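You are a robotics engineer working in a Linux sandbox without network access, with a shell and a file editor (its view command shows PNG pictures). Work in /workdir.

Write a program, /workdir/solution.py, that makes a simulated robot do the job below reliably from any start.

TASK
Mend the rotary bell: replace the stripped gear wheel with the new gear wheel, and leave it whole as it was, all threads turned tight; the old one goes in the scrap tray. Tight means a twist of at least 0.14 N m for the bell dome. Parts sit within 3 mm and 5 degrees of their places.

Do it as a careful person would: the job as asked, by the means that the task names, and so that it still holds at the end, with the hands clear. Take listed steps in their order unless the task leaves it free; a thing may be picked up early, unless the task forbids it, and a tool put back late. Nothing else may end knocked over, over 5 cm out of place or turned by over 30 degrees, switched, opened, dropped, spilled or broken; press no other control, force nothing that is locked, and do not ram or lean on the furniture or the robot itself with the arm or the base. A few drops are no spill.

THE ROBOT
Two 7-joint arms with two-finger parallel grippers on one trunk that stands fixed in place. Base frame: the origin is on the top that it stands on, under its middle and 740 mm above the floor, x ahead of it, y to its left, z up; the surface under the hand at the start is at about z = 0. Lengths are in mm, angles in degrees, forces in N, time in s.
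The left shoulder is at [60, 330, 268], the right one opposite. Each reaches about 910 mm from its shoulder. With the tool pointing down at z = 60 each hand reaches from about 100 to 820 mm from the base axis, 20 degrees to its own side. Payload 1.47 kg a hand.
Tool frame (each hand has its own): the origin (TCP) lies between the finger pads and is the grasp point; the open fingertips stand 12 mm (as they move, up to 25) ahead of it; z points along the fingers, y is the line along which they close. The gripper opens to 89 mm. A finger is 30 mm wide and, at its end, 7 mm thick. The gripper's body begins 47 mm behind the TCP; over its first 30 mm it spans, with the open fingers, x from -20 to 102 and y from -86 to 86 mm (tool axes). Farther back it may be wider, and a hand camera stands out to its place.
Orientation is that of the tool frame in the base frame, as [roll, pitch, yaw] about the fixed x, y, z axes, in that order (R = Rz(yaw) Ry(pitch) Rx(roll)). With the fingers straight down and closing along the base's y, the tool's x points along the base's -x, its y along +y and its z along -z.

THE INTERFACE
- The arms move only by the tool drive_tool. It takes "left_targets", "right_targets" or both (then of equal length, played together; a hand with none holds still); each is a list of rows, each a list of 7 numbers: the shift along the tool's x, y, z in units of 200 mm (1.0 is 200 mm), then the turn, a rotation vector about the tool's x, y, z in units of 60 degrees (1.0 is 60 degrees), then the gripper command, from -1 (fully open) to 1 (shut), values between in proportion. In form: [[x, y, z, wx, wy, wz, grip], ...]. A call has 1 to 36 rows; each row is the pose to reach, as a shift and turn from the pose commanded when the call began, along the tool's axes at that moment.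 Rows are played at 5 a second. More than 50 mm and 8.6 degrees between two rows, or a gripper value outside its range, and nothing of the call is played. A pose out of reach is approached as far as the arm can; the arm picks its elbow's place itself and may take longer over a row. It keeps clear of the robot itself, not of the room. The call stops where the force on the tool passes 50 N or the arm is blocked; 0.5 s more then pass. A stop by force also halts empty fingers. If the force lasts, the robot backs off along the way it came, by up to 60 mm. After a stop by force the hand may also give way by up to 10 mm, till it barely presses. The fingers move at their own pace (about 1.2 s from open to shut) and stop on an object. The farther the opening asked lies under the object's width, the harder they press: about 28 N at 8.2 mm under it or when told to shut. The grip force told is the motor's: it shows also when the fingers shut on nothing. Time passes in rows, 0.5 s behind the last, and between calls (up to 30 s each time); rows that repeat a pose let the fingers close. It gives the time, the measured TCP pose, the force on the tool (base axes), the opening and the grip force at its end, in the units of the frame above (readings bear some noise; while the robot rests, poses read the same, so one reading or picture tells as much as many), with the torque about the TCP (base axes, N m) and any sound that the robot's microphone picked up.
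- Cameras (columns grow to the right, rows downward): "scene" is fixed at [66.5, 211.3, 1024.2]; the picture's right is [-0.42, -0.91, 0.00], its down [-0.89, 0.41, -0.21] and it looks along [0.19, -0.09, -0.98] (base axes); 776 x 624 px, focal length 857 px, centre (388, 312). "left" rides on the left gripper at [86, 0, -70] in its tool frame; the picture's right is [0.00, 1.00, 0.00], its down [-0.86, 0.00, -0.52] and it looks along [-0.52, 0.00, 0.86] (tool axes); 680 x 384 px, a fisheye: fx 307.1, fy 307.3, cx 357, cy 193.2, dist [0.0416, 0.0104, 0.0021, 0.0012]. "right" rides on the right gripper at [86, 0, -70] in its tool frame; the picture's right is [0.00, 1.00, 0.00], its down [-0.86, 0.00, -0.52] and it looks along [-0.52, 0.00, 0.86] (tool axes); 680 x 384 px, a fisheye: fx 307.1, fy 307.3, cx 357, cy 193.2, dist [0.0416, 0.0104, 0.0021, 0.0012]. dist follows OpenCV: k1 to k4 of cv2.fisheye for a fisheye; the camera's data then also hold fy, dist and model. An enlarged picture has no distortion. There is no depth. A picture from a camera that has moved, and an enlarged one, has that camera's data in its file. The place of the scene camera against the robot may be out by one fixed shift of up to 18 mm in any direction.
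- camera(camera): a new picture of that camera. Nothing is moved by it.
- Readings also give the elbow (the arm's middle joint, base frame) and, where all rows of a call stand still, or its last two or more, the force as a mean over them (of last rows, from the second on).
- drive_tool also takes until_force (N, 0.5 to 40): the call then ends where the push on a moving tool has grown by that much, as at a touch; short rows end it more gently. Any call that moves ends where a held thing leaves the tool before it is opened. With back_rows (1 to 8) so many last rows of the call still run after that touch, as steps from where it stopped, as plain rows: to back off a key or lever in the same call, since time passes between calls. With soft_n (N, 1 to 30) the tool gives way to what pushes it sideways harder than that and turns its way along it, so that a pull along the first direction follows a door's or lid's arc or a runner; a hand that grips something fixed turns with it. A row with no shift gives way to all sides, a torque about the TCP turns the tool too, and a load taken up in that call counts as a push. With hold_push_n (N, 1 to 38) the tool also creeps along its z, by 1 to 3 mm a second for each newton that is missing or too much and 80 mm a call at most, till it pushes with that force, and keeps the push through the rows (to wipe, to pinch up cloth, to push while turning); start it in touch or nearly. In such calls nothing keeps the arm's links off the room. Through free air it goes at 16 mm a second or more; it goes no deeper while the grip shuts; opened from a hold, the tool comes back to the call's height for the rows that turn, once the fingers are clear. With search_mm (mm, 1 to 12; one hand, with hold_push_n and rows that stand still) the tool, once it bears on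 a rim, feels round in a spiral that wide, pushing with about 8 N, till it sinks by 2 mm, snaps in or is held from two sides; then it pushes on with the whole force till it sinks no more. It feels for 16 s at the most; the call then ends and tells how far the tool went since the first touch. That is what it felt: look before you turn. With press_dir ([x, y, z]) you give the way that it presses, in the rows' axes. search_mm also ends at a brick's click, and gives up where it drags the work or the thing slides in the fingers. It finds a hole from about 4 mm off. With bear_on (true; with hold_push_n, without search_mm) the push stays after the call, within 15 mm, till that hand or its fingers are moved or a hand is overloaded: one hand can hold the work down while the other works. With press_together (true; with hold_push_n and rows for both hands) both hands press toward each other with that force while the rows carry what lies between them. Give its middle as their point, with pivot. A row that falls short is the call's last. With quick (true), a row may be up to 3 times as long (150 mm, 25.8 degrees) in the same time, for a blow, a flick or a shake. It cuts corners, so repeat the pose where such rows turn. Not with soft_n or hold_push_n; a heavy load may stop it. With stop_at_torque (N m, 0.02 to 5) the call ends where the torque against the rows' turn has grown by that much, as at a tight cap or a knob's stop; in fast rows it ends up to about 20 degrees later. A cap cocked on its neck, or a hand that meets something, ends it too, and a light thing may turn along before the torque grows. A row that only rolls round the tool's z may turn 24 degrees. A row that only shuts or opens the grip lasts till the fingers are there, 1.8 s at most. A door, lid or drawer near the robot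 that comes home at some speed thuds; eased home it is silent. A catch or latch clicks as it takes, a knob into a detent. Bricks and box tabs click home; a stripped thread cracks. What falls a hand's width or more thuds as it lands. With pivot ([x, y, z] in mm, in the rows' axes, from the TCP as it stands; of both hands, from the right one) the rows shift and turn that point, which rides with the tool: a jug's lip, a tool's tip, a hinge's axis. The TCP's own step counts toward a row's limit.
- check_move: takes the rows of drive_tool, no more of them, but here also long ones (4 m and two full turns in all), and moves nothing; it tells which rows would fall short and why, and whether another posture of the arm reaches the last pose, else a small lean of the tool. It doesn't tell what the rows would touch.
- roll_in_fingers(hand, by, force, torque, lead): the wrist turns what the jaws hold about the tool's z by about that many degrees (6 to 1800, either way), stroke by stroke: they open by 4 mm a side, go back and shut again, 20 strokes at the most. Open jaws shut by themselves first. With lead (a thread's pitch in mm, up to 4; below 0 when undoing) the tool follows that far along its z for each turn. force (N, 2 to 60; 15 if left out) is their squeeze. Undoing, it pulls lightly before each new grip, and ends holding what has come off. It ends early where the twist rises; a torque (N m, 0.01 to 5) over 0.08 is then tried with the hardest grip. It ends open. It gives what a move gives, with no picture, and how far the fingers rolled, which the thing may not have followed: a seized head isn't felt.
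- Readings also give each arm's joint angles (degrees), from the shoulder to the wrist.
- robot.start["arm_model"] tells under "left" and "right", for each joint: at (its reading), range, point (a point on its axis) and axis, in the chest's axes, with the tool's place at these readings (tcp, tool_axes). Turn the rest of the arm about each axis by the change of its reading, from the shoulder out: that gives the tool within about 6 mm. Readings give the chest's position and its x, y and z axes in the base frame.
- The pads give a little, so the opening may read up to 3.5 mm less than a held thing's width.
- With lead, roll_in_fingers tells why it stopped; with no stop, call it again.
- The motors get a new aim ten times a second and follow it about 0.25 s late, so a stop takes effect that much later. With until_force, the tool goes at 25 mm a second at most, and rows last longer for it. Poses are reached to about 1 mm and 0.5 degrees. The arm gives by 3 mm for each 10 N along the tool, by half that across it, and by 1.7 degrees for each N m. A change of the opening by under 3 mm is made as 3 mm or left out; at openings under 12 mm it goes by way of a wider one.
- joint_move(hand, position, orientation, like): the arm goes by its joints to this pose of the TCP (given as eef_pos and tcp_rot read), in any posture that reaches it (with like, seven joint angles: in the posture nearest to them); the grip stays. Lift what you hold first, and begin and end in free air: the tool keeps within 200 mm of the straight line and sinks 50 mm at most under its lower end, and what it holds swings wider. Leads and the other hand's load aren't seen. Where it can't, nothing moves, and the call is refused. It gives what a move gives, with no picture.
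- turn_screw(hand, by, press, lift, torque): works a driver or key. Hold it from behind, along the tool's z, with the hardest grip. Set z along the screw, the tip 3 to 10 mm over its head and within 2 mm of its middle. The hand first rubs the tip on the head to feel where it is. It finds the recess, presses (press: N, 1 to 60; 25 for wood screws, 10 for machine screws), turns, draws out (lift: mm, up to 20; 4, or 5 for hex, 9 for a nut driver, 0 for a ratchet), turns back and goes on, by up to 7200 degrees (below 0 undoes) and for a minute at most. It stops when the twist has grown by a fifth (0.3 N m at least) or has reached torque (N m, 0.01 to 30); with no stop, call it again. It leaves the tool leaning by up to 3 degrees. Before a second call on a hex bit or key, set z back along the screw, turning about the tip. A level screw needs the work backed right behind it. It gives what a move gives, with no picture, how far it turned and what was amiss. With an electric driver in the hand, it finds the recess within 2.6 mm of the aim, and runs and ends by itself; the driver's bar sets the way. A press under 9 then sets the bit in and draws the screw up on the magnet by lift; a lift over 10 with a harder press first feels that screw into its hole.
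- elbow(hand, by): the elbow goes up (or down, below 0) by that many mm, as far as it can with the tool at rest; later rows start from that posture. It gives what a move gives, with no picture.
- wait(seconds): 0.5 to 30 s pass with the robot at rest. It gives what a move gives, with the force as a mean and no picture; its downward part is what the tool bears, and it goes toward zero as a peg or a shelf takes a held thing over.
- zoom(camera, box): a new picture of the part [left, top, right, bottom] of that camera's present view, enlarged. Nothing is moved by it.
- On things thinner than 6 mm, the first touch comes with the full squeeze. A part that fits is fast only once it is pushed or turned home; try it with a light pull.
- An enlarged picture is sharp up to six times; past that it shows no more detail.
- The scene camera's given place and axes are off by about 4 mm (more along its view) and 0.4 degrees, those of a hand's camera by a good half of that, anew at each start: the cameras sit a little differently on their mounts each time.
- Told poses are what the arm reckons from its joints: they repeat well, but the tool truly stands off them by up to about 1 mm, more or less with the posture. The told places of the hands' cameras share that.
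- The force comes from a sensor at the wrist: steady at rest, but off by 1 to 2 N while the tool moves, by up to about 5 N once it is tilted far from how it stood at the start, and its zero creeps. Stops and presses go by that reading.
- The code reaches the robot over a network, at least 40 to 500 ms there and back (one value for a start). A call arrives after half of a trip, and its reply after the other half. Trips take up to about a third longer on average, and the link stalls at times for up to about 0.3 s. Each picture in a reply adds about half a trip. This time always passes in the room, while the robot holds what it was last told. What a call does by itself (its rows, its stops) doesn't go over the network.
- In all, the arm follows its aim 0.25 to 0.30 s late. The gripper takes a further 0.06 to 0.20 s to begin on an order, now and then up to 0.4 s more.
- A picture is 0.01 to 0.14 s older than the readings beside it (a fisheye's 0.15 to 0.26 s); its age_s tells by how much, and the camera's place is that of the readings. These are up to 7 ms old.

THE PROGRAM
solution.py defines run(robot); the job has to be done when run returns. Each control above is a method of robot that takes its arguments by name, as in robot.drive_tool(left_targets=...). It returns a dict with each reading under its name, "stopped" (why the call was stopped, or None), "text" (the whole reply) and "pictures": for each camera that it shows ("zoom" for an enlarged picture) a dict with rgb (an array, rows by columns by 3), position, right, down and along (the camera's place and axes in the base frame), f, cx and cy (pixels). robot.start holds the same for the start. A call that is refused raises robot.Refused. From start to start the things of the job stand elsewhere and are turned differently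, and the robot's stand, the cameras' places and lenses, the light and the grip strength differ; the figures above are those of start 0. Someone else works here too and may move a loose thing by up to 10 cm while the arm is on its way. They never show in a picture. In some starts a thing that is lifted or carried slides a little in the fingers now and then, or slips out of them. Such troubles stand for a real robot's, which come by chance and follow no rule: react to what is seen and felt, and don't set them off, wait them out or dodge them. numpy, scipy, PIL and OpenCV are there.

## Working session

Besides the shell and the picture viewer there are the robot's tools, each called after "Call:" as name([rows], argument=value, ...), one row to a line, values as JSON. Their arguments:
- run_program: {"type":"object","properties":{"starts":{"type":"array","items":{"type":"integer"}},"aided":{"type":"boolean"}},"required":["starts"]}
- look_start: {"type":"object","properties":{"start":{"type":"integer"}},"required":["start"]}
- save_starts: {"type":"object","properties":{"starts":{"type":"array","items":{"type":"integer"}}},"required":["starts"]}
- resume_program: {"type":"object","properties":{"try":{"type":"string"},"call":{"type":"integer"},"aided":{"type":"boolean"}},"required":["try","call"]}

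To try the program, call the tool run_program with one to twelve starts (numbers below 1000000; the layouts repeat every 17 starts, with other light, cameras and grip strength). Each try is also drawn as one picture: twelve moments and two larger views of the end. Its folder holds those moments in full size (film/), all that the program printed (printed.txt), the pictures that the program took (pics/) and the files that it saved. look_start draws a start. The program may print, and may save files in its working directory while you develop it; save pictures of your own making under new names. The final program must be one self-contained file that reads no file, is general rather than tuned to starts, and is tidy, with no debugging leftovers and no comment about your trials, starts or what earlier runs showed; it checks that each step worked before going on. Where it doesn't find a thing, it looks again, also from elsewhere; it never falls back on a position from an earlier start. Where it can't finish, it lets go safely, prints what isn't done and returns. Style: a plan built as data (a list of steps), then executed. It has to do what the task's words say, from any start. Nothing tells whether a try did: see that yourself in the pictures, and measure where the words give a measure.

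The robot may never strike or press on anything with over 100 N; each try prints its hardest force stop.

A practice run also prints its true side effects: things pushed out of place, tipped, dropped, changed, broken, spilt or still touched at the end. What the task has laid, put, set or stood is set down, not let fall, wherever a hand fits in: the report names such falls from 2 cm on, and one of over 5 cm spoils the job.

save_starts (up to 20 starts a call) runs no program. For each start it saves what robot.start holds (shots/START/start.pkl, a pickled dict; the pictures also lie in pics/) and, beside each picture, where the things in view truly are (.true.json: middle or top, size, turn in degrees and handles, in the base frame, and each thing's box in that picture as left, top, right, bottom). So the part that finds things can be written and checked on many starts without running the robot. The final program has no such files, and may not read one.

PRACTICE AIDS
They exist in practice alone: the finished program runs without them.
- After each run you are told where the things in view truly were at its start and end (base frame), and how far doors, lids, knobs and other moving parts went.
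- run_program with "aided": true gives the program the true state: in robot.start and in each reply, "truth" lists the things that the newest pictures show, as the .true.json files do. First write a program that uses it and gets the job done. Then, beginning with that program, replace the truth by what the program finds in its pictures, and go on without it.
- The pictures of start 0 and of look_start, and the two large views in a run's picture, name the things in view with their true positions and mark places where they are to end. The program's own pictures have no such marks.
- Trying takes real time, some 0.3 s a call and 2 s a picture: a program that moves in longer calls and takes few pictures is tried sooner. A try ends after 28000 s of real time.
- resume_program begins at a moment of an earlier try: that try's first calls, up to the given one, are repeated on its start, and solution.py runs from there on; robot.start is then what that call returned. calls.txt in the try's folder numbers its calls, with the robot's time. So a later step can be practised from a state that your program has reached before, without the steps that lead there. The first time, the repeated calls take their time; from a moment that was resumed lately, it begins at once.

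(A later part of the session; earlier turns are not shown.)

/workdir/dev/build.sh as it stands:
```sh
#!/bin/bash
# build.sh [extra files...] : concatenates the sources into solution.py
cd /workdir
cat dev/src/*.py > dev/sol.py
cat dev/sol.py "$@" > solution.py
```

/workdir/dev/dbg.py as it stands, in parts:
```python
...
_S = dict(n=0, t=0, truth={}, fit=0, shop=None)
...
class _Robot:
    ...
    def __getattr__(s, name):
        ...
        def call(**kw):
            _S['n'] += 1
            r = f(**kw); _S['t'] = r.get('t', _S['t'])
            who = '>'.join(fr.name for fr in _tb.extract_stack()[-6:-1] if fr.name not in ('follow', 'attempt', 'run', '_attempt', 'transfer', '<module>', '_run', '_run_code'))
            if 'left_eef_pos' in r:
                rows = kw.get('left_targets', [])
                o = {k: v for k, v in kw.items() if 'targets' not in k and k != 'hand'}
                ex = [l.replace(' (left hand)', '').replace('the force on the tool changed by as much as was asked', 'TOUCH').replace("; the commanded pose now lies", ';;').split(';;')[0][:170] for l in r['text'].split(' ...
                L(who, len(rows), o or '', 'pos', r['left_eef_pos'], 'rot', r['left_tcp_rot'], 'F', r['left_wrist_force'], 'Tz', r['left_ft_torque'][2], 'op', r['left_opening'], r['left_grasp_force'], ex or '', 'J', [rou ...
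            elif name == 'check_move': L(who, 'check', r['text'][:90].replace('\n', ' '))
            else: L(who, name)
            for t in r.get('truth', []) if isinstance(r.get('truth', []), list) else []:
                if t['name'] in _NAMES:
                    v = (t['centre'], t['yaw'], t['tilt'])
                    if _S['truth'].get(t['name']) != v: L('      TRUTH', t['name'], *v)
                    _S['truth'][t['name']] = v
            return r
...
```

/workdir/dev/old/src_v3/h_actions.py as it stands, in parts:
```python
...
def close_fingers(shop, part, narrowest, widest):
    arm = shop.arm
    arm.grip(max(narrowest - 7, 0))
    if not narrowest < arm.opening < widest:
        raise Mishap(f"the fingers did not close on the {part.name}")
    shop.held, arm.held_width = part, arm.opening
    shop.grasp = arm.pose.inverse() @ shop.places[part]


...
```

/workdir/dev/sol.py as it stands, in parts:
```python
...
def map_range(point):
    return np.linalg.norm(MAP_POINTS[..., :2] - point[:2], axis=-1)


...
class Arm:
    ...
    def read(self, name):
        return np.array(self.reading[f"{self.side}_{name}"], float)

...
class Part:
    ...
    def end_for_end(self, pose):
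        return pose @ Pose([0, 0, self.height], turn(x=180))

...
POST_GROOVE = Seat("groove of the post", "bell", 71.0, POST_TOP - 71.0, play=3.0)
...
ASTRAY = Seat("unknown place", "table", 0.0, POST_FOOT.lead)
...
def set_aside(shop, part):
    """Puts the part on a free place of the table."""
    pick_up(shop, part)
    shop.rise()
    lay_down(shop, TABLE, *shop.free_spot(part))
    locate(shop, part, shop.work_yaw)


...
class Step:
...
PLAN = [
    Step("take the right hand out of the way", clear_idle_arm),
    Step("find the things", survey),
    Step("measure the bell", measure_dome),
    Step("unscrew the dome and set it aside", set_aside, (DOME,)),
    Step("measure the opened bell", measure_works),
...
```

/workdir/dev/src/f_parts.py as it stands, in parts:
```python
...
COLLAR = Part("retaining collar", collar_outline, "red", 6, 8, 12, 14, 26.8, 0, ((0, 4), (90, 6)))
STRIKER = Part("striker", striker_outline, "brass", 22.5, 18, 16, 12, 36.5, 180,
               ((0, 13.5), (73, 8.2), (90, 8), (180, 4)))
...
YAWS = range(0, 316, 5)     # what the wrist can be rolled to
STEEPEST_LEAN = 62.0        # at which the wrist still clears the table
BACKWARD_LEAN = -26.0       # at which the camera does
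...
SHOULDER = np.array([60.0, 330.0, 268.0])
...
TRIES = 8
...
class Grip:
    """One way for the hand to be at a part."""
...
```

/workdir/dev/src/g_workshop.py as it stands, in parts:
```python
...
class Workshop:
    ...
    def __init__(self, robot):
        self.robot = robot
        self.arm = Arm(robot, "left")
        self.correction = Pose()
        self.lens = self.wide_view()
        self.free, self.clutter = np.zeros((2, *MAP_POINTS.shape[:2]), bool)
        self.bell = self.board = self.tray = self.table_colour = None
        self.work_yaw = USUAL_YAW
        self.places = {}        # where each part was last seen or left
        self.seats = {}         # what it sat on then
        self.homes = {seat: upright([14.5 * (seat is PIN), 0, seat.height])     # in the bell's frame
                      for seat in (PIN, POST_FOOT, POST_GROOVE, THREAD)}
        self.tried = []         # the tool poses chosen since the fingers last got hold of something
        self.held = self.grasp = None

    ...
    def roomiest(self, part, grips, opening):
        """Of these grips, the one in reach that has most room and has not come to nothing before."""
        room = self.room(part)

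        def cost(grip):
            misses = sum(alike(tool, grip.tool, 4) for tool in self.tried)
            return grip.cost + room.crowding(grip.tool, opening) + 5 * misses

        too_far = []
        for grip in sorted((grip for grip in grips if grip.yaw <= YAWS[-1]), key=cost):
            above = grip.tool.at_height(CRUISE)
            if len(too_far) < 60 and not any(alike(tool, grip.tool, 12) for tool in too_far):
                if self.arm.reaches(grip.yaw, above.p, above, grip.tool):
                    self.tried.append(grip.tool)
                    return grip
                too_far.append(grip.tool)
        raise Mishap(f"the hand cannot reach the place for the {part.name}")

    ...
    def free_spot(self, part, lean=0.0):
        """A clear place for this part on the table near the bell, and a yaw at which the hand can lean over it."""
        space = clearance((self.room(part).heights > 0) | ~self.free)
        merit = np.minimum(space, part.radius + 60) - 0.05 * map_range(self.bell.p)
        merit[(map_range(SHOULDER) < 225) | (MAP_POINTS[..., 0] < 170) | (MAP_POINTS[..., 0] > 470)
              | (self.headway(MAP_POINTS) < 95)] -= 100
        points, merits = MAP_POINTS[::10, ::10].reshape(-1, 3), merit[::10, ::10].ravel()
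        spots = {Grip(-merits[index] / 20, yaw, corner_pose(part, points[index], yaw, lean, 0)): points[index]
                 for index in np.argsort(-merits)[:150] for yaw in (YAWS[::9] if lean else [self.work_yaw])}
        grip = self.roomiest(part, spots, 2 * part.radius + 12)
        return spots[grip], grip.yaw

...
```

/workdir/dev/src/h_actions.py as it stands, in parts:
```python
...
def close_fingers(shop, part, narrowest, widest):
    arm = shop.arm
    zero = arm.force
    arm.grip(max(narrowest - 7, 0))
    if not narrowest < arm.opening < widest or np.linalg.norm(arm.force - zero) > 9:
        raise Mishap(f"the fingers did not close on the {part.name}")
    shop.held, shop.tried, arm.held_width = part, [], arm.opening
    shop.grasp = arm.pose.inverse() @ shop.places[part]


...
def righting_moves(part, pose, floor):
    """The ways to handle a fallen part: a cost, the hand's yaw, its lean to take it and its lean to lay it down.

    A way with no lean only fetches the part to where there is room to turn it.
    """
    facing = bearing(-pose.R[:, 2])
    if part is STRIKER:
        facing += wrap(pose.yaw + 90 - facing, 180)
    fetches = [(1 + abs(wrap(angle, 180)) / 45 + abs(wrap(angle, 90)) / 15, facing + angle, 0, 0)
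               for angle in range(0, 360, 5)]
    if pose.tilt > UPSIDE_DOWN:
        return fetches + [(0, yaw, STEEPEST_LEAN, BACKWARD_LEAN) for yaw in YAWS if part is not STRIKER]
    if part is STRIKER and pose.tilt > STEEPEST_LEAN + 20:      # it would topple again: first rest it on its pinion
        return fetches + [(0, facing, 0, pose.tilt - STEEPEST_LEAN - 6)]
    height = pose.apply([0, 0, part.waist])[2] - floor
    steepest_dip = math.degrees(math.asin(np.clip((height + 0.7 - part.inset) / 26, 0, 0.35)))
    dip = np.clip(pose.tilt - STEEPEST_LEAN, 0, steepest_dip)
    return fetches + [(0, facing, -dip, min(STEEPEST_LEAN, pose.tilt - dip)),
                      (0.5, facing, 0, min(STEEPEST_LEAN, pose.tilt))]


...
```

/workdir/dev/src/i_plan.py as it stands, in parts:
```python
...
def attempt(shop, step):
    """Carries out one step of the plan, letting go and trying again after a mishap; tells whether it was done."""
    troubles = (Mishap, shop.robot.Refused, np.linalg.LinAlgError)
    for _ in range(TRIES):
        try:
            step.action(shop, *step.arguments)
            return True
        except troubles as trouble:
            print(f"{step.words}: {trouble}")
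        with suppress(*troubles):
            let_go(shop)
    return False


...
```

View /workdir/runs/053_start70/film.png

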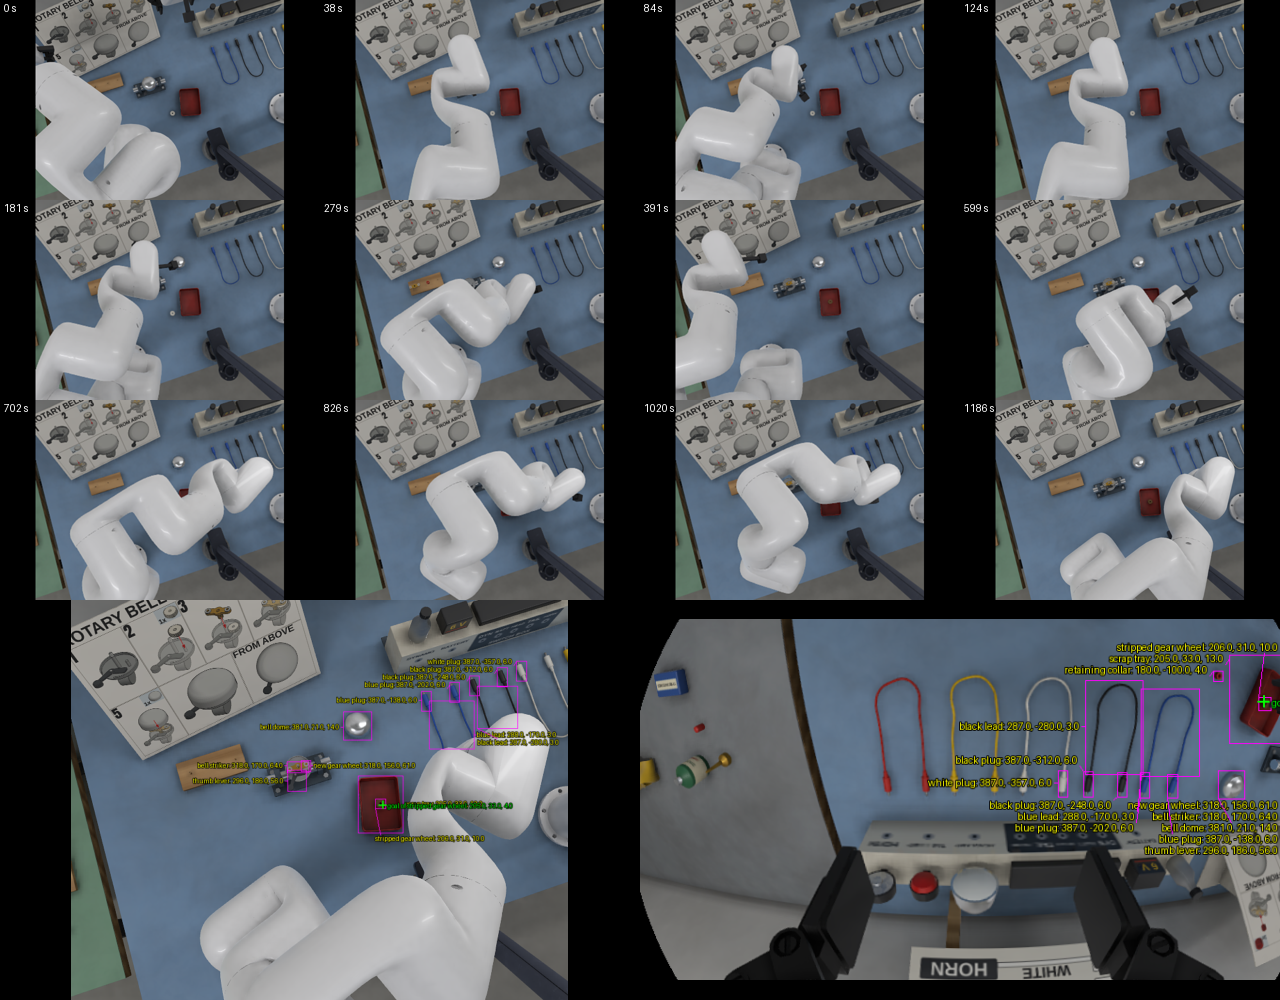

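```bash
cd /workdir && python3 - <<'E'
def sub(p,a,b):
    s=open(p).read(); assert s.count(a)==1,(p,a); open(p,'w').write(s.replace(a,b))
H='dev/src/h_actions.py'; G='dev/src/g_workshop.py'
sub(H,'''        return fetches + [(0, yaw, STEEPEST_LEAN, BACKWARD_LEAN) for yaw in YAWS if part is not STRIKER]
''','''        leans = (-6, STEEPEST_LEAN) if part is COLLAR else (STEEPEST_LEAN, BACKWARD_LEAN)
        return fetches + [(0, yaw, *leans) for yaw in YAWS if part is not STRIKER]
''')
sub(H,"shop.held, shop.tried, arm.held_width = part, [], arm.opening","shop.held, arm.held_width = part, arm.opening")
sub(G,"# the tool poses chosen since the fingers last got hold of something","# the tool poses chosen so far in this step of the plan")
sub(G,'''the one in reach that has most room and has not come to nothing before."""''','''the one in reach that has most room and has not been tried yet."""''')
sub(G,'''        """A clear place for this part on the table near the bell, and a yaw at which the hand can lean over it."""
''','''        """A clear and untried place on the table near the bell, and a yaw at which the hand can lean over it."""
''')
sub(G,'''        merit[(map_range(SHOULDER) < 225)''','''        for tool in self.tried:
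            merit[map_range(tool.p) < 60] -= 8
        merit[(map_range(SHOULDER) < 225)''')
sub(G,"Grip(-merits[index] / 20,","Grip(-merits[index] / 40,")
sub('dev/src/i_plan.py','''    for _ in range(TRIES):
''','''    shop.tried = []
    for _ in range(TRIES):
''')
sub('dev/dbg.py',"            _S['n'] += 1\n","            _S['n'] += 1\n            if _S['n'] > 1000: raise RuntimeError('call cap')\n")
E
for f in runs/0[3-5]*_start*/log.txt; do grep -H "lay_down>drive" $f | grep -E "rot \[[-0-9.]+, -(5[0-9]|6[0-9])\." | sed -E 's/runs\/(...)_start([0-9]+).*pos \[([^]]*)\] rot \[[^,]*, ([^,]*), ([^]]*)\] F (\[[^]]*\]) Tz ([-0-9.]+) op ([0-9.]+).* J (.*)/\1_\2 \3 lean \4 yaw \5 Tz \7 op \8 \9/'; done | awk '{k=$1" "int($2/5); if (k!=p) print; p=k}' | head -50; cat dev/mkstate.py | head -40
```

```text
runs/030_start0/log.txt:[390 t=549.0] pick_up>lay_down>drive>_follow2 14 {'until_force': 3} pos [268.9, 269.7, 26.8] rot [-179.7, -62.1, 44.8] F [-0.5, 1.3, 2.2] Tz -0.15 op 11.2 27.8 ['stopped in row 11: TOUCH']
runs/031_start1/log.txt:[382 t=690.0] pick_up>lay_down>drive>_follow2 17 {'until_force': 3} pos [200.1, -3.9, 35.6] rot [179.7, -61.8, -89.9] F [0.6, -0.2, 1.0] Tz -0.08 op 18.0 27.9 ['stopped in row 6: TOUCH']
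runs/031_start1/log.txt:[383 t=691.4] pick_up>lay_down>drive>_follow2 13 {'until_force': 3} pos [200.0, -3.7, 35.4] rot [179.8, -61.6, -89.9] F [1.7, 0.4, 1.7] Tz -0.19 op 18.0 28.2 ['stopped in row 3: TOUCH']
runs/031_start1/log.txt:[384 t=692.6] pick_up>lay_down>drive>_follow2 13 {'until_force': 3} pos [200.2, -3.4, 35.2] rot [-179.4, -61.6, -90.6] F [2.3, 0.1, 2.3] Tz -0.23 op 18.0 27.5 ['stopped in row 3: TOUCH']
runs/031_start2/log.txt:[355 t=561.4] pick_up>lay_down>drive>_follow2 14 {'until_force': 3} pos [364.9, -60.4, 25.0] rot [179.3, -62.0, 0.5] F [-1.3, -0.3, 0.9] Tz 0.04 op 11.2 27.8 ['stopped in row 12: TOUCH']
runs/034_start5/log.txt:[441 t=790.0] pick_up>lay_down>drive>_follow2 21 {'until_force': 3} pos [446.3, 339.6, 29.8] rot [-179.7, -61.9, -0.2] F [0.0, -0.6, 2.4] Tz 0.04 op 43.9 27.3 ['stopped in row 11: TOUCH']
040_5 448.1, 340.3, 29.5 lean -62.0 yaw 0.2 Tz 0.04 op 43.9 [-34, 58, 26, 162, -6, -95, -29]
041_208 190.5, 110.9, 25.8 lean -61.9 yaw -135.1 Tz -0.26 op 11.2 [35, 17, -16, 154, 62, 70, -173]
042_43 179.6, 106.0, 23.4 lean -62.1 yaw 90.0 Tz 0.0 op 57.9 [70, 34, 5, 121, -16, 87, 176]
042_43 200.3, -27.6, 29.0 lean -62.0 yaw -89.6 Tz 0.02 op 44.1 [160, -72, -133, 168, -23, -53, -76]
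043_40 309.3, -69.7, 25.5 lean -62.0 yaw -45.3 Tz -0.05 op 11.2 [-70, -58, 143, 152, 17, -67, 42]
043_41 269.7, 268.8, 26.2 lean -62.0 yaw 45.4 Tz -0.06 op 11.3 [85, 11, -17, 166, -64, 60, 175]
043_41 271.3, 271.4, 30.3 lean -62.1 yaw 45.6 Tz -0.03 op 44.1 [76, 9, -8, 167, -65, 62, 176]
043_49 229.4, 149.1, 29.9 lean -62.0 yaw -134.7 Tz 0.01 op 44.1 [32, 20, -23, 148, 54, 76, -173]
043_51 269.7, 268.8, 28.0 lean -61.9 yaw 45.1 Tz -0.07 op 17.9 [81, 10, -13, 167, -64, 61, 175]
044_50 391.2, 390.5, 29.8 lean -62.1 yaw 45.6 Tz 0.01 op 44.0 [-30, 14, 46, 166, -117, 69, 171]
047_52 179.8, -7.6, 36.3 lean -61.9 yaw -90.2 Tz 0.15 op 43.9 [66, 6, -12, 168, 142, 58, -175]
047_52 180.2, -7.7, 35.8 lean -61.8 yaw -89.9 Tz 0.1 op 43.9 [66, 7, -12, 168, 142, 58, -175]
047_53 180.8, -88.4, 29.7 lean -62.1 yaw -90.2 Tz -0.07 op 43.9 [63, 15, 1, 155, 152, 53, -175]
047_59 270.1, 248.8, 26.7 lean -62.0 yaw 45.4 Tz -0.03 op 11.1 [64, 12, 5, 163, -64, 65, 176]
049_60 309.0, -30.1, 28.8 lean -62.1 yaw 44.8 Tz 0.01 op 18.0 [48, 49, 37, 105, -66, 100, 163]
049_62 231.3, 90.0, 28.2 lean -62.1 yaw -134.6 Tz -0.05 op 18.3 [35, 21, -16, 146, 62, 73, -169]
049_67 369.6, 369.4, 25.7 lean -62.0 yaw 45.5 Tz 0.23 op 11.2 [-3, 11, 28, 167, -109, 66, 176]
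049_67 371.7, 370.5, 29.4 lean -61.9 yaw 44.9 Tz 0.27 op 43.9 [-12, 11, 36, 168, -110, 67, 174]
053_71 180.2, 45.4, 25.2 lean -61.8 yaw 90.0 Tz 0.0 op 11.2 [-62, -54, 134, 107, 14, 94, 147]
"""mkstate.py RUN CALL 'code' : experiment that rebuilds the shop's state at that call and runs the code."""
import sys,re
run,call,code=sys.argv[1],int(sys.argv[2]),sys.argv[3]
T={}; st=None
for l in open(f'/workdir/runs/{run}/log.txt'):
    m=re.match(r'\[(\d+)',l)
    if m and int(m[1])>call: break
    if 'STATE' in l: st=l
    m=re.search(r'TRUTH (.*?) (\[.*\]) (\S+) (\S+)',l)
    if m: T[m[1]]=(eval(m[2]),float(m[3]),float(m[4]))
v=[[float(x) for x in g.split()] for g in re.findall(r'\[([-\d. e]+)\]',st[st.index('STATE'):])]
N={'bell dome':'DOME','retaining collar':'COLLAR','bell striker':'STRIKER','stripped gear wheel':'OLD_GEAR','new gear wheel':'NEW_GEAR'}
print(f'''
def _run(robot):
    shop = _S['shop'] = Workshop(robot); arm = shop.arm
    arm.posture = np.array([-54.7, -35.1, 41.2, 128.1, 22.6, 80.4])
    shop.correction = Pose({v[0]}, turn(*{v[1]})); shop.bell = upright({v[2]}, -90)
    for _, view in zip(range(5), shop.stations()): shop.note_surface(view)''')
for k,(c,y,t) in T.items():
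    if k in N:
        print(f"    shop.places[{N[k]}] = upright(np.array({c}) - [0, 0, {N[k]}.height / 2], {y}); shop.seats[{N[k]}] = ASTRAY; shop.free |= map_range(np.array({c})) < {N[k]}.radius + 25 if {c[2]} < 15 else False")
print('    '+code.replace('\n','\n    '))
```

```bash
cd /workdir && cat > dev/x_flip.py <<'E'

def _flip(shop):
    set_aside(shop, COLLAR)
    shop.places[COLLAR], shop.seats[COLLAR] = COLLAR.end_for_end(shop.places[COLLAR]), ASTRAY
PLAN[5:] = [Step("flip", _flip), Step("put the collar back", put_on, (COLLAR, POST_GROOVE)), Step("snap the collar home", snap_collar)]
E
sed -i "s/_S\['n'\] > 1000/_S['n'] > 700/" dev/dbg.py; dev/build.sh dev/dbg.py dev/x_flip.py; awk 'length>120' dev/sol.py
```

```text
(no output)
```

Call:
run_program(starts=[70,72,73,74,76,77,78,79], aided=true)

```text
start 70: the program ran to its end; ended at 713 s after 434 calls; force stops 0; side effects: none; picture: runs/054_start70/film.png
truly, at the start (base frame, mm): new gear wheel middle [184.0, 115.0, 6.0], turned -156.0 degrees; bell dome middle [318.0, 170.0, 74.0], turned -90.0 degrees; bell scrap top [205.0, 33.0, 4.0], turned 166.0 degrees; bell parts board middle [388.0, 340.0, 10.0], turned -90.0 degrees; bell leaflet middle [577.0, 280.0, 133.0], turned -81.0 degrees; thumb lever middle [296.0, 186.0, 56.0], turned to -0.0 degrees (shut 0.0, open 24.0); pedal ball race middle [328.0, 700.0, 23.0], turned -90.0 degrees; blue plug middle [387.0, -138.0, 6.0], turned 90.0 degrees; pedal ball race middle [265.0, 693.0, 23.0], turned -90.0 degrees; pedal reflector middle [328.0, 770.0, 40.0], turned -90.0 degrees; blue plug middle [387.0, -202.0, 6.0], turned 90.0 degrees; scrap tray middle [205.0, 33.0, 13.0], turned 166.0 degrees; pedal parts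 board middle [293.0, 755.0, 13.0], turned -90.0 degrees; blue lead middle [288.0, -170.0, 3.0]; black plug middle [387.0, -248.0, 6.0], turned 90.0 degrees; pedal reflector middle [328.0, 820.0, 40.0], turned 90.0 degrees
truly, at the end (base frame, mm): new gear wheel middle [184.0, 115.0, 6.0], turned -156.0 degrees; bell striker middle [318.0, 170.0, 64.0], turned -90.0 degrees; retaining collar middle [318.0, 170.0, 75.0], turned -112.0 degrees; bell dome middle [380.0, 19.0, 14.0], turned -140.0 degrees; stripped gear wheel middle [318.0, 155.0, 61.0], turned -90.0 degrees; bell scrap top [205.0, 33.0, 4.0], turned 166.0 degrees; thumb lever middle [296.0, 186.0, 56.0], turned to -0.0 degrees (shut 0.0, open 24.0); scrap tray middle [205.0, 33.0, 13.0], turned 166.0 degrees; bell parts board middle [388.0, 340.0, 10.0], turned -90.0 degrees; bell leaflet middle [577.0, 280.0, 133.0], turned -81.0 degrees; blue plug middle [387.0, -138.0, 6.0], turned 90.0 degrees; blue lead middle [288.0, -170.0, 3.0]; white plug middle [387.0, -357.0, 6.0], turned 90.0 degrees; blue plug middle [387.0, -202.0, 6.0], turned 90.0 degrees; black lead middle [287.0, -280.0, 3.0]; black plug middle [387.0, -312.0, 6.0], turned 90.0 degrees
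truly, parts that move: thumb lever turns from 0 (shut) to 24 (open) degrees: -0 at the start, -0 to -0 on the way, -0 at the end
[299] snap the collar home: the collar did not snap, so it is taken to be upside down
[434] The bell is mended.
calls 434 t 713.1

start 72: the program ran to its end; ended at 846 s after 509 calls; force stops 0; side effects: none; picture: runs/054_start72/film.png
truly, at the start (base frame, mm): new gear wheel middle [224.0, 12.0, 6.0], turned -27.0 degrees; bell dome middle [318.0, 20.0, 74.0], turned -90.0 degrees; bell scrap top [393.0, -22.0, 4.0], turned -85.0 degrees; bell leaflet middle [577.0, 124.0, 133.0], turned -92.0 degrees; bell parts board middle [388.0, 190.0, 10.0], turned -90.0 degrees; scrap tray middle [393.0, -22.0, 13.0], turned -85.0 degrees; blue plug middle [387.0, -288.0, 6.0], turned 90.0 degrees; thumb lever middle [296.0, 36.0, 56.0], turned to -0.0 degrees (shut 0.0, open 24.0); blue plug middle [387.0, -352.0, 6.0], turned 90.0 degrees; blue lead middle [288.0, -320.0, 3.0]; black plug middle [387.0, -398.0, 6.0], turned 90.0 degrees; black plug middle [387.0, -462.0, 6.0], turned 90.0 degrees; black lead middle [288.0, -430.0, 3.0]
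truly, at the end (base frame, mm): new gear wheel middle [224.0, 12.0, 6.0], turned -27.0 degrees; bell striker middle [318.0, 20.0, 64.0], turned -90.0 degrees; retaining collar middle [318.0, 20.0, 75.0], turned 23.0 degrees; bell dome middle [200.0, 120.0, 14.0], turned -140.0 degrees; stripped gear wheel middle [318.0, 6.0, 61.0], turned -90.0 degrees; bell scrap top [393.0, -22.0, 4.0], turned -85.0 degrees; thumb lever middle [296.0, 36.0, 56.0], turned to -0.0 degrees (shut 0.0, open 24.0); scrap tray middle [393.0, -22.0, 13.0], turned -85.0 degrees; bell parts board middle [388.0, 190.0, 10.0], turned -90.0 degrees; bell leaflet middle [577.0, 124.0, 133.0], turned -92.0 degrees; blue plug middle [387.0, -288.0, 6.0], turned 90.0 degrees; black lead middle [288.0, -430.0, 3.0]; white plug middle [387.0, -507.0, 6.0], turned 90.0 degrees; black plug middle [387.0, -462.0, 6.0], turned 90.0 degrees; blue lead middle [288.0, -320.0, 3.0]; black plug middle [387.0, -398.0, 6.0], turned 90.0 degrees
truly, parts that move: thumb lever turns from 0 (shut) to 24 (open) degrees: -0 at the start, -0 to -0 on the way, -0 at the end
[191] put the collar back: the fingers did not close on the retaining collar
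[368] snap the collar home: the collar did not snap, so it is taken to be upside down
[509] The bell is mended.
calls 509 t 846.0

start 73: the program ran to its end; ended at 747 s after 435 calls; force stops 0; side effects: none; picture: runs/054_start73/film.png
truly, at the start (base frame, mm): new gear wheel middle [340.0, -18.0, 6.0], turned 114.0 degrees; bell dome middle [268.0, 70.0, 74.0], turned -90.0 degrees; bell scrap top [213.0, -90.0, 4.0], turned 144.0 degrees; bell leaflet middle [546.0, 28.0, 133.0], turned -93.0 degrees; bell parts board middle [338.0, 240.0, 10.0], turned -90.0 degrees; thumb lever middle [246.0, 86.0, 56.0], turned to -0.0 degrees (shut 0.0, open 24.0); blue plug middle [337.0, -238.0, 6.0], turned 90.0 degrees; scrap tray middle [213.0, -90.0, 13.0], turned 144.0 degrees; blue plug middle [337.0, -302.0, 6.0], turned 90.0 degrees; blue lead middle [238.0, -270.0, 3.0]; black plug middle [337.0, -348.0, 6.0], turned 90.0 degrees; black plug middle [337.0, -412.0, 6.0], turned 90.0 degrees
truly, at the end (base frame, mm): new gear wheel middle [340.0, -18.0, 6.0], turned 114.0 degrees; bell striker middle [268.0, 70.0, 64.0], turned -90.0 degrees; retaining collar middle [268.0, 70.0, 75.0], turned -110.0 degrees; bell dome middle [281.0, 401.0, 14.0], turned -140.0 degrees; stripped gear wheel middle [268.0, 55.0, 61.0], turned -90.0 degrees; bell scrap top [213.0, -90.0, 4.0], turned 144.0 degrees; thumb lever middle [246.0, 86.0, 56.0], turned to -0.0 degrees (shut 0.0, open 24.0); scrap tray middle [213.0, -90.0, 13.0], turned 144.0 degrees; bell parts board middle [338.0, 240.0, 10.0], turned -90.0 degrees; bell leaflet middle [546.0, 28.0, 133.0], turned -93.0 degrees; blue plug middle [337.0, -238.0, 6.0], turned 90.0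 degrees; white plug middle [337.0, -457.0, 6.0], turned 90.0 degrees; black plug middle [337.0, -412.0, 6.0], turned 90.0 degrees; black lead middle [237.0, -380.0, 3.0]; blue lead middle [238.0, -270.0, 3.0]; black plug middle [337.0, -348.0, 6.0], turned 90.0 degrees
truly, parts that move: thumb lever turns from 0 (shut) to 24 (open) degrees: -0 at the start, -0 to -0 on the way, -0 at the end
[300] snap the collar home: the collar did not snap, so it is taken to be upside down
[435] The bell is mended.
calls 435 t 746.7

start 74: the program crashed; ended at 1079 s after 700 calls; force stops 0; side effects: none; picture: runs/054_start74/film.png
truly, at the start (base frame, mm): new gear wheel middle [265.0, -40.0, 6.0], turned 26.0 degrees; bell dome middle [268.0, 170.0, 74.0], turned -90.0 degrees; bell scrap top [145.0, -14.0, 4.0], turned -96.0 degrees; blue plug middle [337.0, -138.0, 6.0], turned 90.0 degrees; bell leaflet middle [554.0, 225.0, 133.0], turned -88.0 degrees; bell parts board middle [338.0, 340.0, 10.0], turned -90.0 degrees; blue plug middle [337.0, -202.0, 6.0], turned 90.0 degrees; thumb lever middle [246.0, 186.0, 56.0], turned to -0.0 degrees (shut 0.0, open 24.0); black plug middle [337.0, -248.0, 6.0], turned 90.0 degrees; blue lead middle [238.0, -170.0, 3.0]
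truly, at the end (base frame, mm): new gear wheel middle [265.0, -40.0, 6.0], turned 26.0 degrees; bell striker middle [268.0, 170.0, 64.0], turned -90.0 degrees; retaining collar middle [301.0, 19.0, 6.0], turned -47.0 degrees; bell dome middle [361.0, 40.0, 14.0], turned -142.0 degrees; stripped gear wheel middle [268.0, 156.0, 61.0], turned -90.0 degrees; bell scrap top [145.0, -14.0, 4.0], turned -96.0 degrees; scrap tray middle [145.0, -14.0, 13.0], turned -96.0 degrees; blue plug middle [337.0, -138.0, 6.0], turned 90.0 degrees; thumb lever middle [246.0, 186.0, 56.0], turned to -0.0 degrees (shut 0.0, open 24.0); blue lead middle [238.0, -170.0, 3.0]; blue plug middle [337.0, -202.0, 6.0], turned 90.0 degrees; black plug middle [337.0, -248.0, 6.0], turned 90.0 degrees; black lead middle [238.0, -280.0, 3.0]; black plug middle [337.0, -312.0, 6.0], turned 90.0 degrees; bell parts board middle [338.0, 340.0, 10.0], turned -90.0 degrees; bell leaflet middle [554.0, 225.0, 133.0], turned -88.0 degrees
truly, parts that move: thumb lever turns from 0 (shut) to 24 (open) degrees: -0 at the start, -0 to -0 on the way, -0 at the end
[192] put the collar back: the fingers did not close on the retaining collar
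[376] snap the collar home: the collar did not snap, so it is taken to be upside down
[597] snap the collar home: the collar did not snap, so it is taken to be upside down
Traceback (most recent call last):
  File "solution.py", line 1847, in run
    try: _run(_Robot(robot))
         ~~~~^^^^^^^^^^^^^^^
  File "solution.py", line 1777, in run
    if any(earlier.needed for earlier in undone) or not attempt(shop, step):
                                                        ~~~~~~~^^^^^^^^^^^^
  File "solution.py", line 1842, in attempt
    ok = _attempt(shop, step)
  File "solution.py", line 1765, in attempt
    step.action(shop, *step.arguments)
    ~~~~~~~~~~~^^^^^^^^^^^^^^^^^^^^^^^
  File "solution.py", line 1634, in snap_collar
    put_on(shop, COLLAR, POST_GROOVE)
    ~~~~~~^^^^^^^^^^^^^^^^^^^^^^^^^^^
  File "solution.py", line 1592, in put_on
    pick_up(shop, part)
    ~~~~~~~^^^^^^^^^^^^
  File "solution.py", line 1457, in pick_up
    lean = take_fallen(shop, part, as_it_lies)
  File "solution.py", line 1439, in take_fallen
    close_fingers(shop, part, part.width / 4, opening - 4)
    ~~~~~~~~~~~~~^^^^^^^^^^^^^^^^^^^^^^^^^^^^^^^^^^^^^^^^^
  File "solution.py", line 1333, in close_fingers
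    arm.grip(max(narrowest - 7, 0))
    ~~~~~~~~^^^^^^^^^^^^^^^^^^^^^^^
  File "solution.py", line 688, in grip
    self.follow([self.aim], loaded=True)
    ~~~~~~~~~~~^^^^^^^^^^^^^^^^^^^^^^^^^
  File "solution.py", line 625, in follow
    self.reading = self.robot.drive_tool(**{f"{self.side}_targets": [self.row(pose) for pose in path]}, **options)
                   ~~~~~~~~~~~~~~~~~~~~~^^^^^^^^^^^^^^^^^^^^^^^^^^^^^^^^^^^^^^^^^^^^^^^^^^^^^^^^^^^^^^^^^^^^^^^^^^
  File "solution.py", line 1798, in call
    if _S['n'] > 700: raise RuntimeError('call cap')
                      ^^^^^^^^^^^^^^^^^^^^^^^^^^^^^^
RuntimeError: call cap

start 76: the program ran to its end; ended at 840 s after 521 calls; force stops 0; side effects: none; picture: runs/054_start76/film.png
truly, at the start (base frame, mm): new gear wheel middle [218.0, 23.0, 6.0], turned 6.0 degrees; bell dome middle [318.0, 120.0, 74.0], turned -90.0 degrees; bell scrap top [261.0, -98.0, 4.0], turned -61.0 degrees; blue plug middle [387.0, -188.0, 6.0], turned 90.0 degrees; blue plug middle [387.0, -252.0, 6.0], turned 90.0 degrees; scrap tray middle [261.0, -98.0, 13.0], turned -61.0 degrees; black plug middle [387.0, -298.0, 6.0], turned 90.0 degrees; bell leaflet middle [576.0, 208.0, 133.0], turned -96.0 degrees; thumb lever middle [296.0, 136.0, 56.0], turned to -0.0 degrees (shut 0.0, open 24.0); blue lead middle [288.0, -220.0, 3.0]; bell parts board middle [388.0, 290.0, 10.0], turned -90.0 degrees; black plug middle [387.0, -362.0, 6.0], turned 90.0 degrees; black lead middle [288.0, -330.0, 3.0]; white plug middle [387.0, -407.0, 6.0], turned 90.0 degrees
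truly, at the end (base frame, mm): new gear wheel middle [218.0, 23.0, 6.0], turned 6.0 degrees; bell striker middle [318.0, 120.0, 64.0], turned -90.0 degrees; retaining collar middle [318.0, 120.0, 75.0], turned 68.0 degrees; bell dome middle [180.0, 120.0, 14.0], turned -148.0 degrees; stripped gear wheel middle [318.0, 106.0, 61.0], turned -90.0 degrees; bell scrap top [261.0, -98.0, 4.0], turned -61.0 degrees; thumb lever middle [296.0, 136.0, 56.0], turned to -0.0 degrees (shut 0.0, open 24.0); bell parts board middle [388.0, 290.0, 10.0], turned -90.0 degrees; scrap tray middle [261.0, -98.0, 13.0], turned -61.0 degrees; bell leaflet middle [576.0, 208.0, 133.0], turned -96.0 degrees; blue plug middle [387.0, -188.0, 6.0], turned 90.0 degrees; blue lead middle [288.0, -220.0, 3.0]; white plug middle [387.0, -407.0, 6.0], turned 90.0 degrees; black lead middle [288.0, -330.0, 3.0]; black plug middle [387.0, -362.0, 6.0], turned 90.0 degrees; blue plug middle [387.0, -252.0, 6.0], turned 90.0 degrees
truly, parts that move: thumb lever turns from 0 (shut) to 24 (open) degrees: -0 at the start, -0 to -0 on the way, -0 at the end
[194] put the collar back: the fingers did not close on the retaining collar
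[376] snap the collar home: the collar did not snap, so it is taken to be upside down
[521] The bell is mended.
calls 521 t 839.5

start 77: the program ran to its end; ended at 444 s after 277 calls; force stops 0; side effects: none; picture: runs/054_start77/film.png
truly, at the start (base frame, mm): new gear wheel middle [330.0, -8.0, 6.0], turned 180.0 degrees; bell dome middle [318.0, 120.0, 74.0], turned -90.0 degrees; bell scrap top [409.0, 97.0, 4.0], turned 92.0 degrees; bell parts board middle [388.0, 290.0, 10.0], turned -90.0 degrees; thumb lever middle [296.0, 136.0, 56.0], turned to -0.0 degrees (shut 0.0, open 24.0); bell leaflet middle [613.0, 100.0, 133.0], turned -89.0 degrees; scrap tray middle [409.0, 97.0, 13.0], turned 92.0 degrees; blue plug middle [387.0, -188.0, 6.0], turned 90.0 degrees; blue lead middle [288.0, -220.0, 3.0]; blue plug middle [387.0, -252.0, 6.0], turned 90.0 degrees; pedal ball race middle [328.0, 650.0, 23.0], turned -90.0 degrees; pedal ball race middle [265.0, 643.0, 23.0], turned -90.0 degrees
truly, at the end (base frame, mm): new gear wheel middle [330.0, -8.0, 6.0], turned 180.0 degrees; bell striker middle [318.0, 120.0, 64.0], turned -90.0 degrees; retaining collar middle [318.0, 120.0, 75.0], turned 111.0 degrees; bell dome middle [199.0, 120.0, 14.0], turned -139.0 degrees; stripped gear wheel middle [318.0, 106.0, 61.0], turned -90.0 degrees; bell scrap top [409.0, 97.0, 4.0], turned 92.0 degrees; thumb lever middle [296.0, 136.0, 56.0], turned to -0.0 degrees (shut 0.0, open 24.0); scrap tray middle [409.0, 97.0, 13.0], turned 92.0 degrees; bell parts board middle [388.0, 290.0, 10.0], turned -90.0 degrees; bell leaflet middle [613.0, 100.0, 133.0], turned -89.0 degrees; blue plug middle [387.0, -188.0, 6.0],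 turned 90.0 degrees; blue lead middle [288.0, -220.0, 3.0]; white plug middle [387.0, -407.0, 6.0], turned 90.0 degrees; black lead middle [288.0, -330.0, 3.0]; black plug middle [387.0, -362.0, 6.0], turned 90.0 degrees; blue plug middle [387.0, -252.0, 6.0], turned 90.0 degrees
truly, parts that move: thumb lever turns from 0 (shut) to 24 (open) degrees: -0 at the start, -0 to -0 on the way, -0 at the end
[194] put the collar back: the part slipped out of the fingers
[277] The bell is mended.
calls 277 t 443.8

start 78: the program ran to its end; ended at 801 s after 421 calls; force stops 0; side effects: none; picture: runs/054_start78/film.png
truly, at the start (base frame, mm): new gear wheel middle [166.0, 13.0, 6.0], turned -169.0 degrees; bell dome middle [268.0, 120.0, 74.0], turned -90.0 degrees; bell scrap top [331.0, -14.0, 4.0], turned -32.0 degrees; bell parts board middle [338.0, 290.0, 10.0], turned -90.0 degrees; thumb lever middle [246.0, 136.0, 56.0], turned to -0.0 degrees (shut 0.0, open 24.0); bell leaflet middle [556.0, 148.0, 133.0], turned -95.0 degrees; scrap tray middle [331.0, -14.0, 13.0], turned -32.0 degrees; blue plug middle [337.0, -188.0, 6.0], turned 90.0 degrees; blue plug middle [337.0, -252.0, 6.0], turned 90.0 degrees
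truly, at the end (base frame, mm): new gear wheel middle [166.0, 13.0, 6.0], turned -169.0 degrees; bell striker middle [268.0, 120.0, 64.0], turned -90.0 degrees; retaining collar middle [268.0, 120.0, 75.0], turned 112.0 degrees; bell dome middle [180.0, -81.0, 14.0], turned -139.0 degrees; stripped gear wheel middle [268.0, 105.0, 61.0], turned -90.0 degrees; bell scrap top [331.0, -14.0, 4.0], turned -32.0 degrees; thumb lever middle [246.0, 136.0, 56.0], turned to -0.0 degrees (shut 0.0, open 24.0); scrap tray middle [331.0, -14.0, 13.0], turned -32.0 degrees; bell parts board middle [338.0, 290.0, 10.0], turned -90.0 degrees; bell leaflet middle [556.0, 148.0, 133.0], turned -95.0 degrees; blue plug middle [337.0, -188.0, 6.0], turned 90.0 degrees; white plug middle [337.0, -407.0, 6.0], turned 90.0 degrees; blue lead middle [238.0, -220.0, 3.0]; black plug middle [337.0, -362.0, 6.0], turned 90.0 degrees; black lead middle [237.0, -330.0, 3.0]; black plug middle [337.0, -298.0, 6.0], turned 90.0 degrees
truly, parts that move: thumb lever turns from 0 (shut) to 24 (open) degrees: -0 at the start, -0 to -0 on the way, -0 at the end
[290] snap the collar home: the collar did not snap, so it is taken to be upside down
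[421] The bell is mended.
calls 421 t 800.0

start 79: the program ran to its end; ended at 961 s after 519 calls; force stops 0; side effects: none; picture: runs/054_start79/film.png
truly, at the start (base frame, mm): new gear wheel middle [350.0, -137.0, 6.0], turned -29.0 degrees; bell dome middle [318.0, -30.0, 74.0], turned -90.0 degrees; bell scrap top [412.0, -9.0, 4.0], turned -166.0 degrees; thumb lever middle [296.0, -14.0, 56.0], turned to -0.0 degrees (shut 0.0, open 24.0); bell parts board middle [388.0, 140.0, 10.0], turned -90.0 degrees; scrap tray middle [412.0, -9.0, 13.0], turned -166.0 degrees; bell leaflet middle [608.0, -25.0, 133.0], turned -94.0 degrees; blue plug middle [387.0, -338.0, 6.0], turned 90.0 degrees; blue lead middle [288.0, -370.0, 3.0]; blue plug middle [387.0, -402.0, 6.0], turned 90.0 degrees; black plug middle [387.0, -448.0, 6.0], turned 90.0 degrees
truly, at the end (base frame, mm): new gear wheel middle [350.0, -137.0, 6.0], turned -29.0 degrees; bell striker middle [318.0, -30.0, 64.0], turned -90.0 degrees; retaining collar middle [318.0, -30.0, 75.0], turned -23.0 degrees; bell dome middle [200.0, -40.0, 14.0], turned -144.0 degrees; stripped gear wheel middle [318.0, -45.0, 61.0], turned -90.0 degrees; bell scrap top [412.0, -9.0, 4.0], turned -166.0 degrees; thumb lever middle [296.0, -14.0, 56.0], turned to -0.0 degrees (shut 0.0, open 24.0); scrap tray middle [412.0, -9.0, 13.0], turned -166.0 degrees; bell parts board middle [388.0, 140.0, 10.0], turned -90.0 degrees; bell leaflet middle [608.0, -25.0, 133.0], turned -94.0 degrees; black lead middle [287.0, -480.0, 3.0]; blue plug middle [387.0, -338.0, 6.0], turned 90.0 degrees; black plug middle [387.0, -512.0, 6.0], turned 90.0 degrees; black plug middle [387.0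, -448.0, 6.0], turned 90.0 degrees; white plug middle [387.0, -557.0, 6.0], turned 90.0 degrees; blue lead middle [288.0, -370.0, 3.0]
truly, parts that move: thumb lever turns from 0 (shut) to 24 (open) degrees: -0 at the start, -0 to -0 on the way, -0 at the end
[228] put the collar back: the part slipped out of the fingers
[374] snap the collar home: the collar did not snap, so it is taken to be upside down
[519] The bell is mended.
calls 519 t 960.1
```

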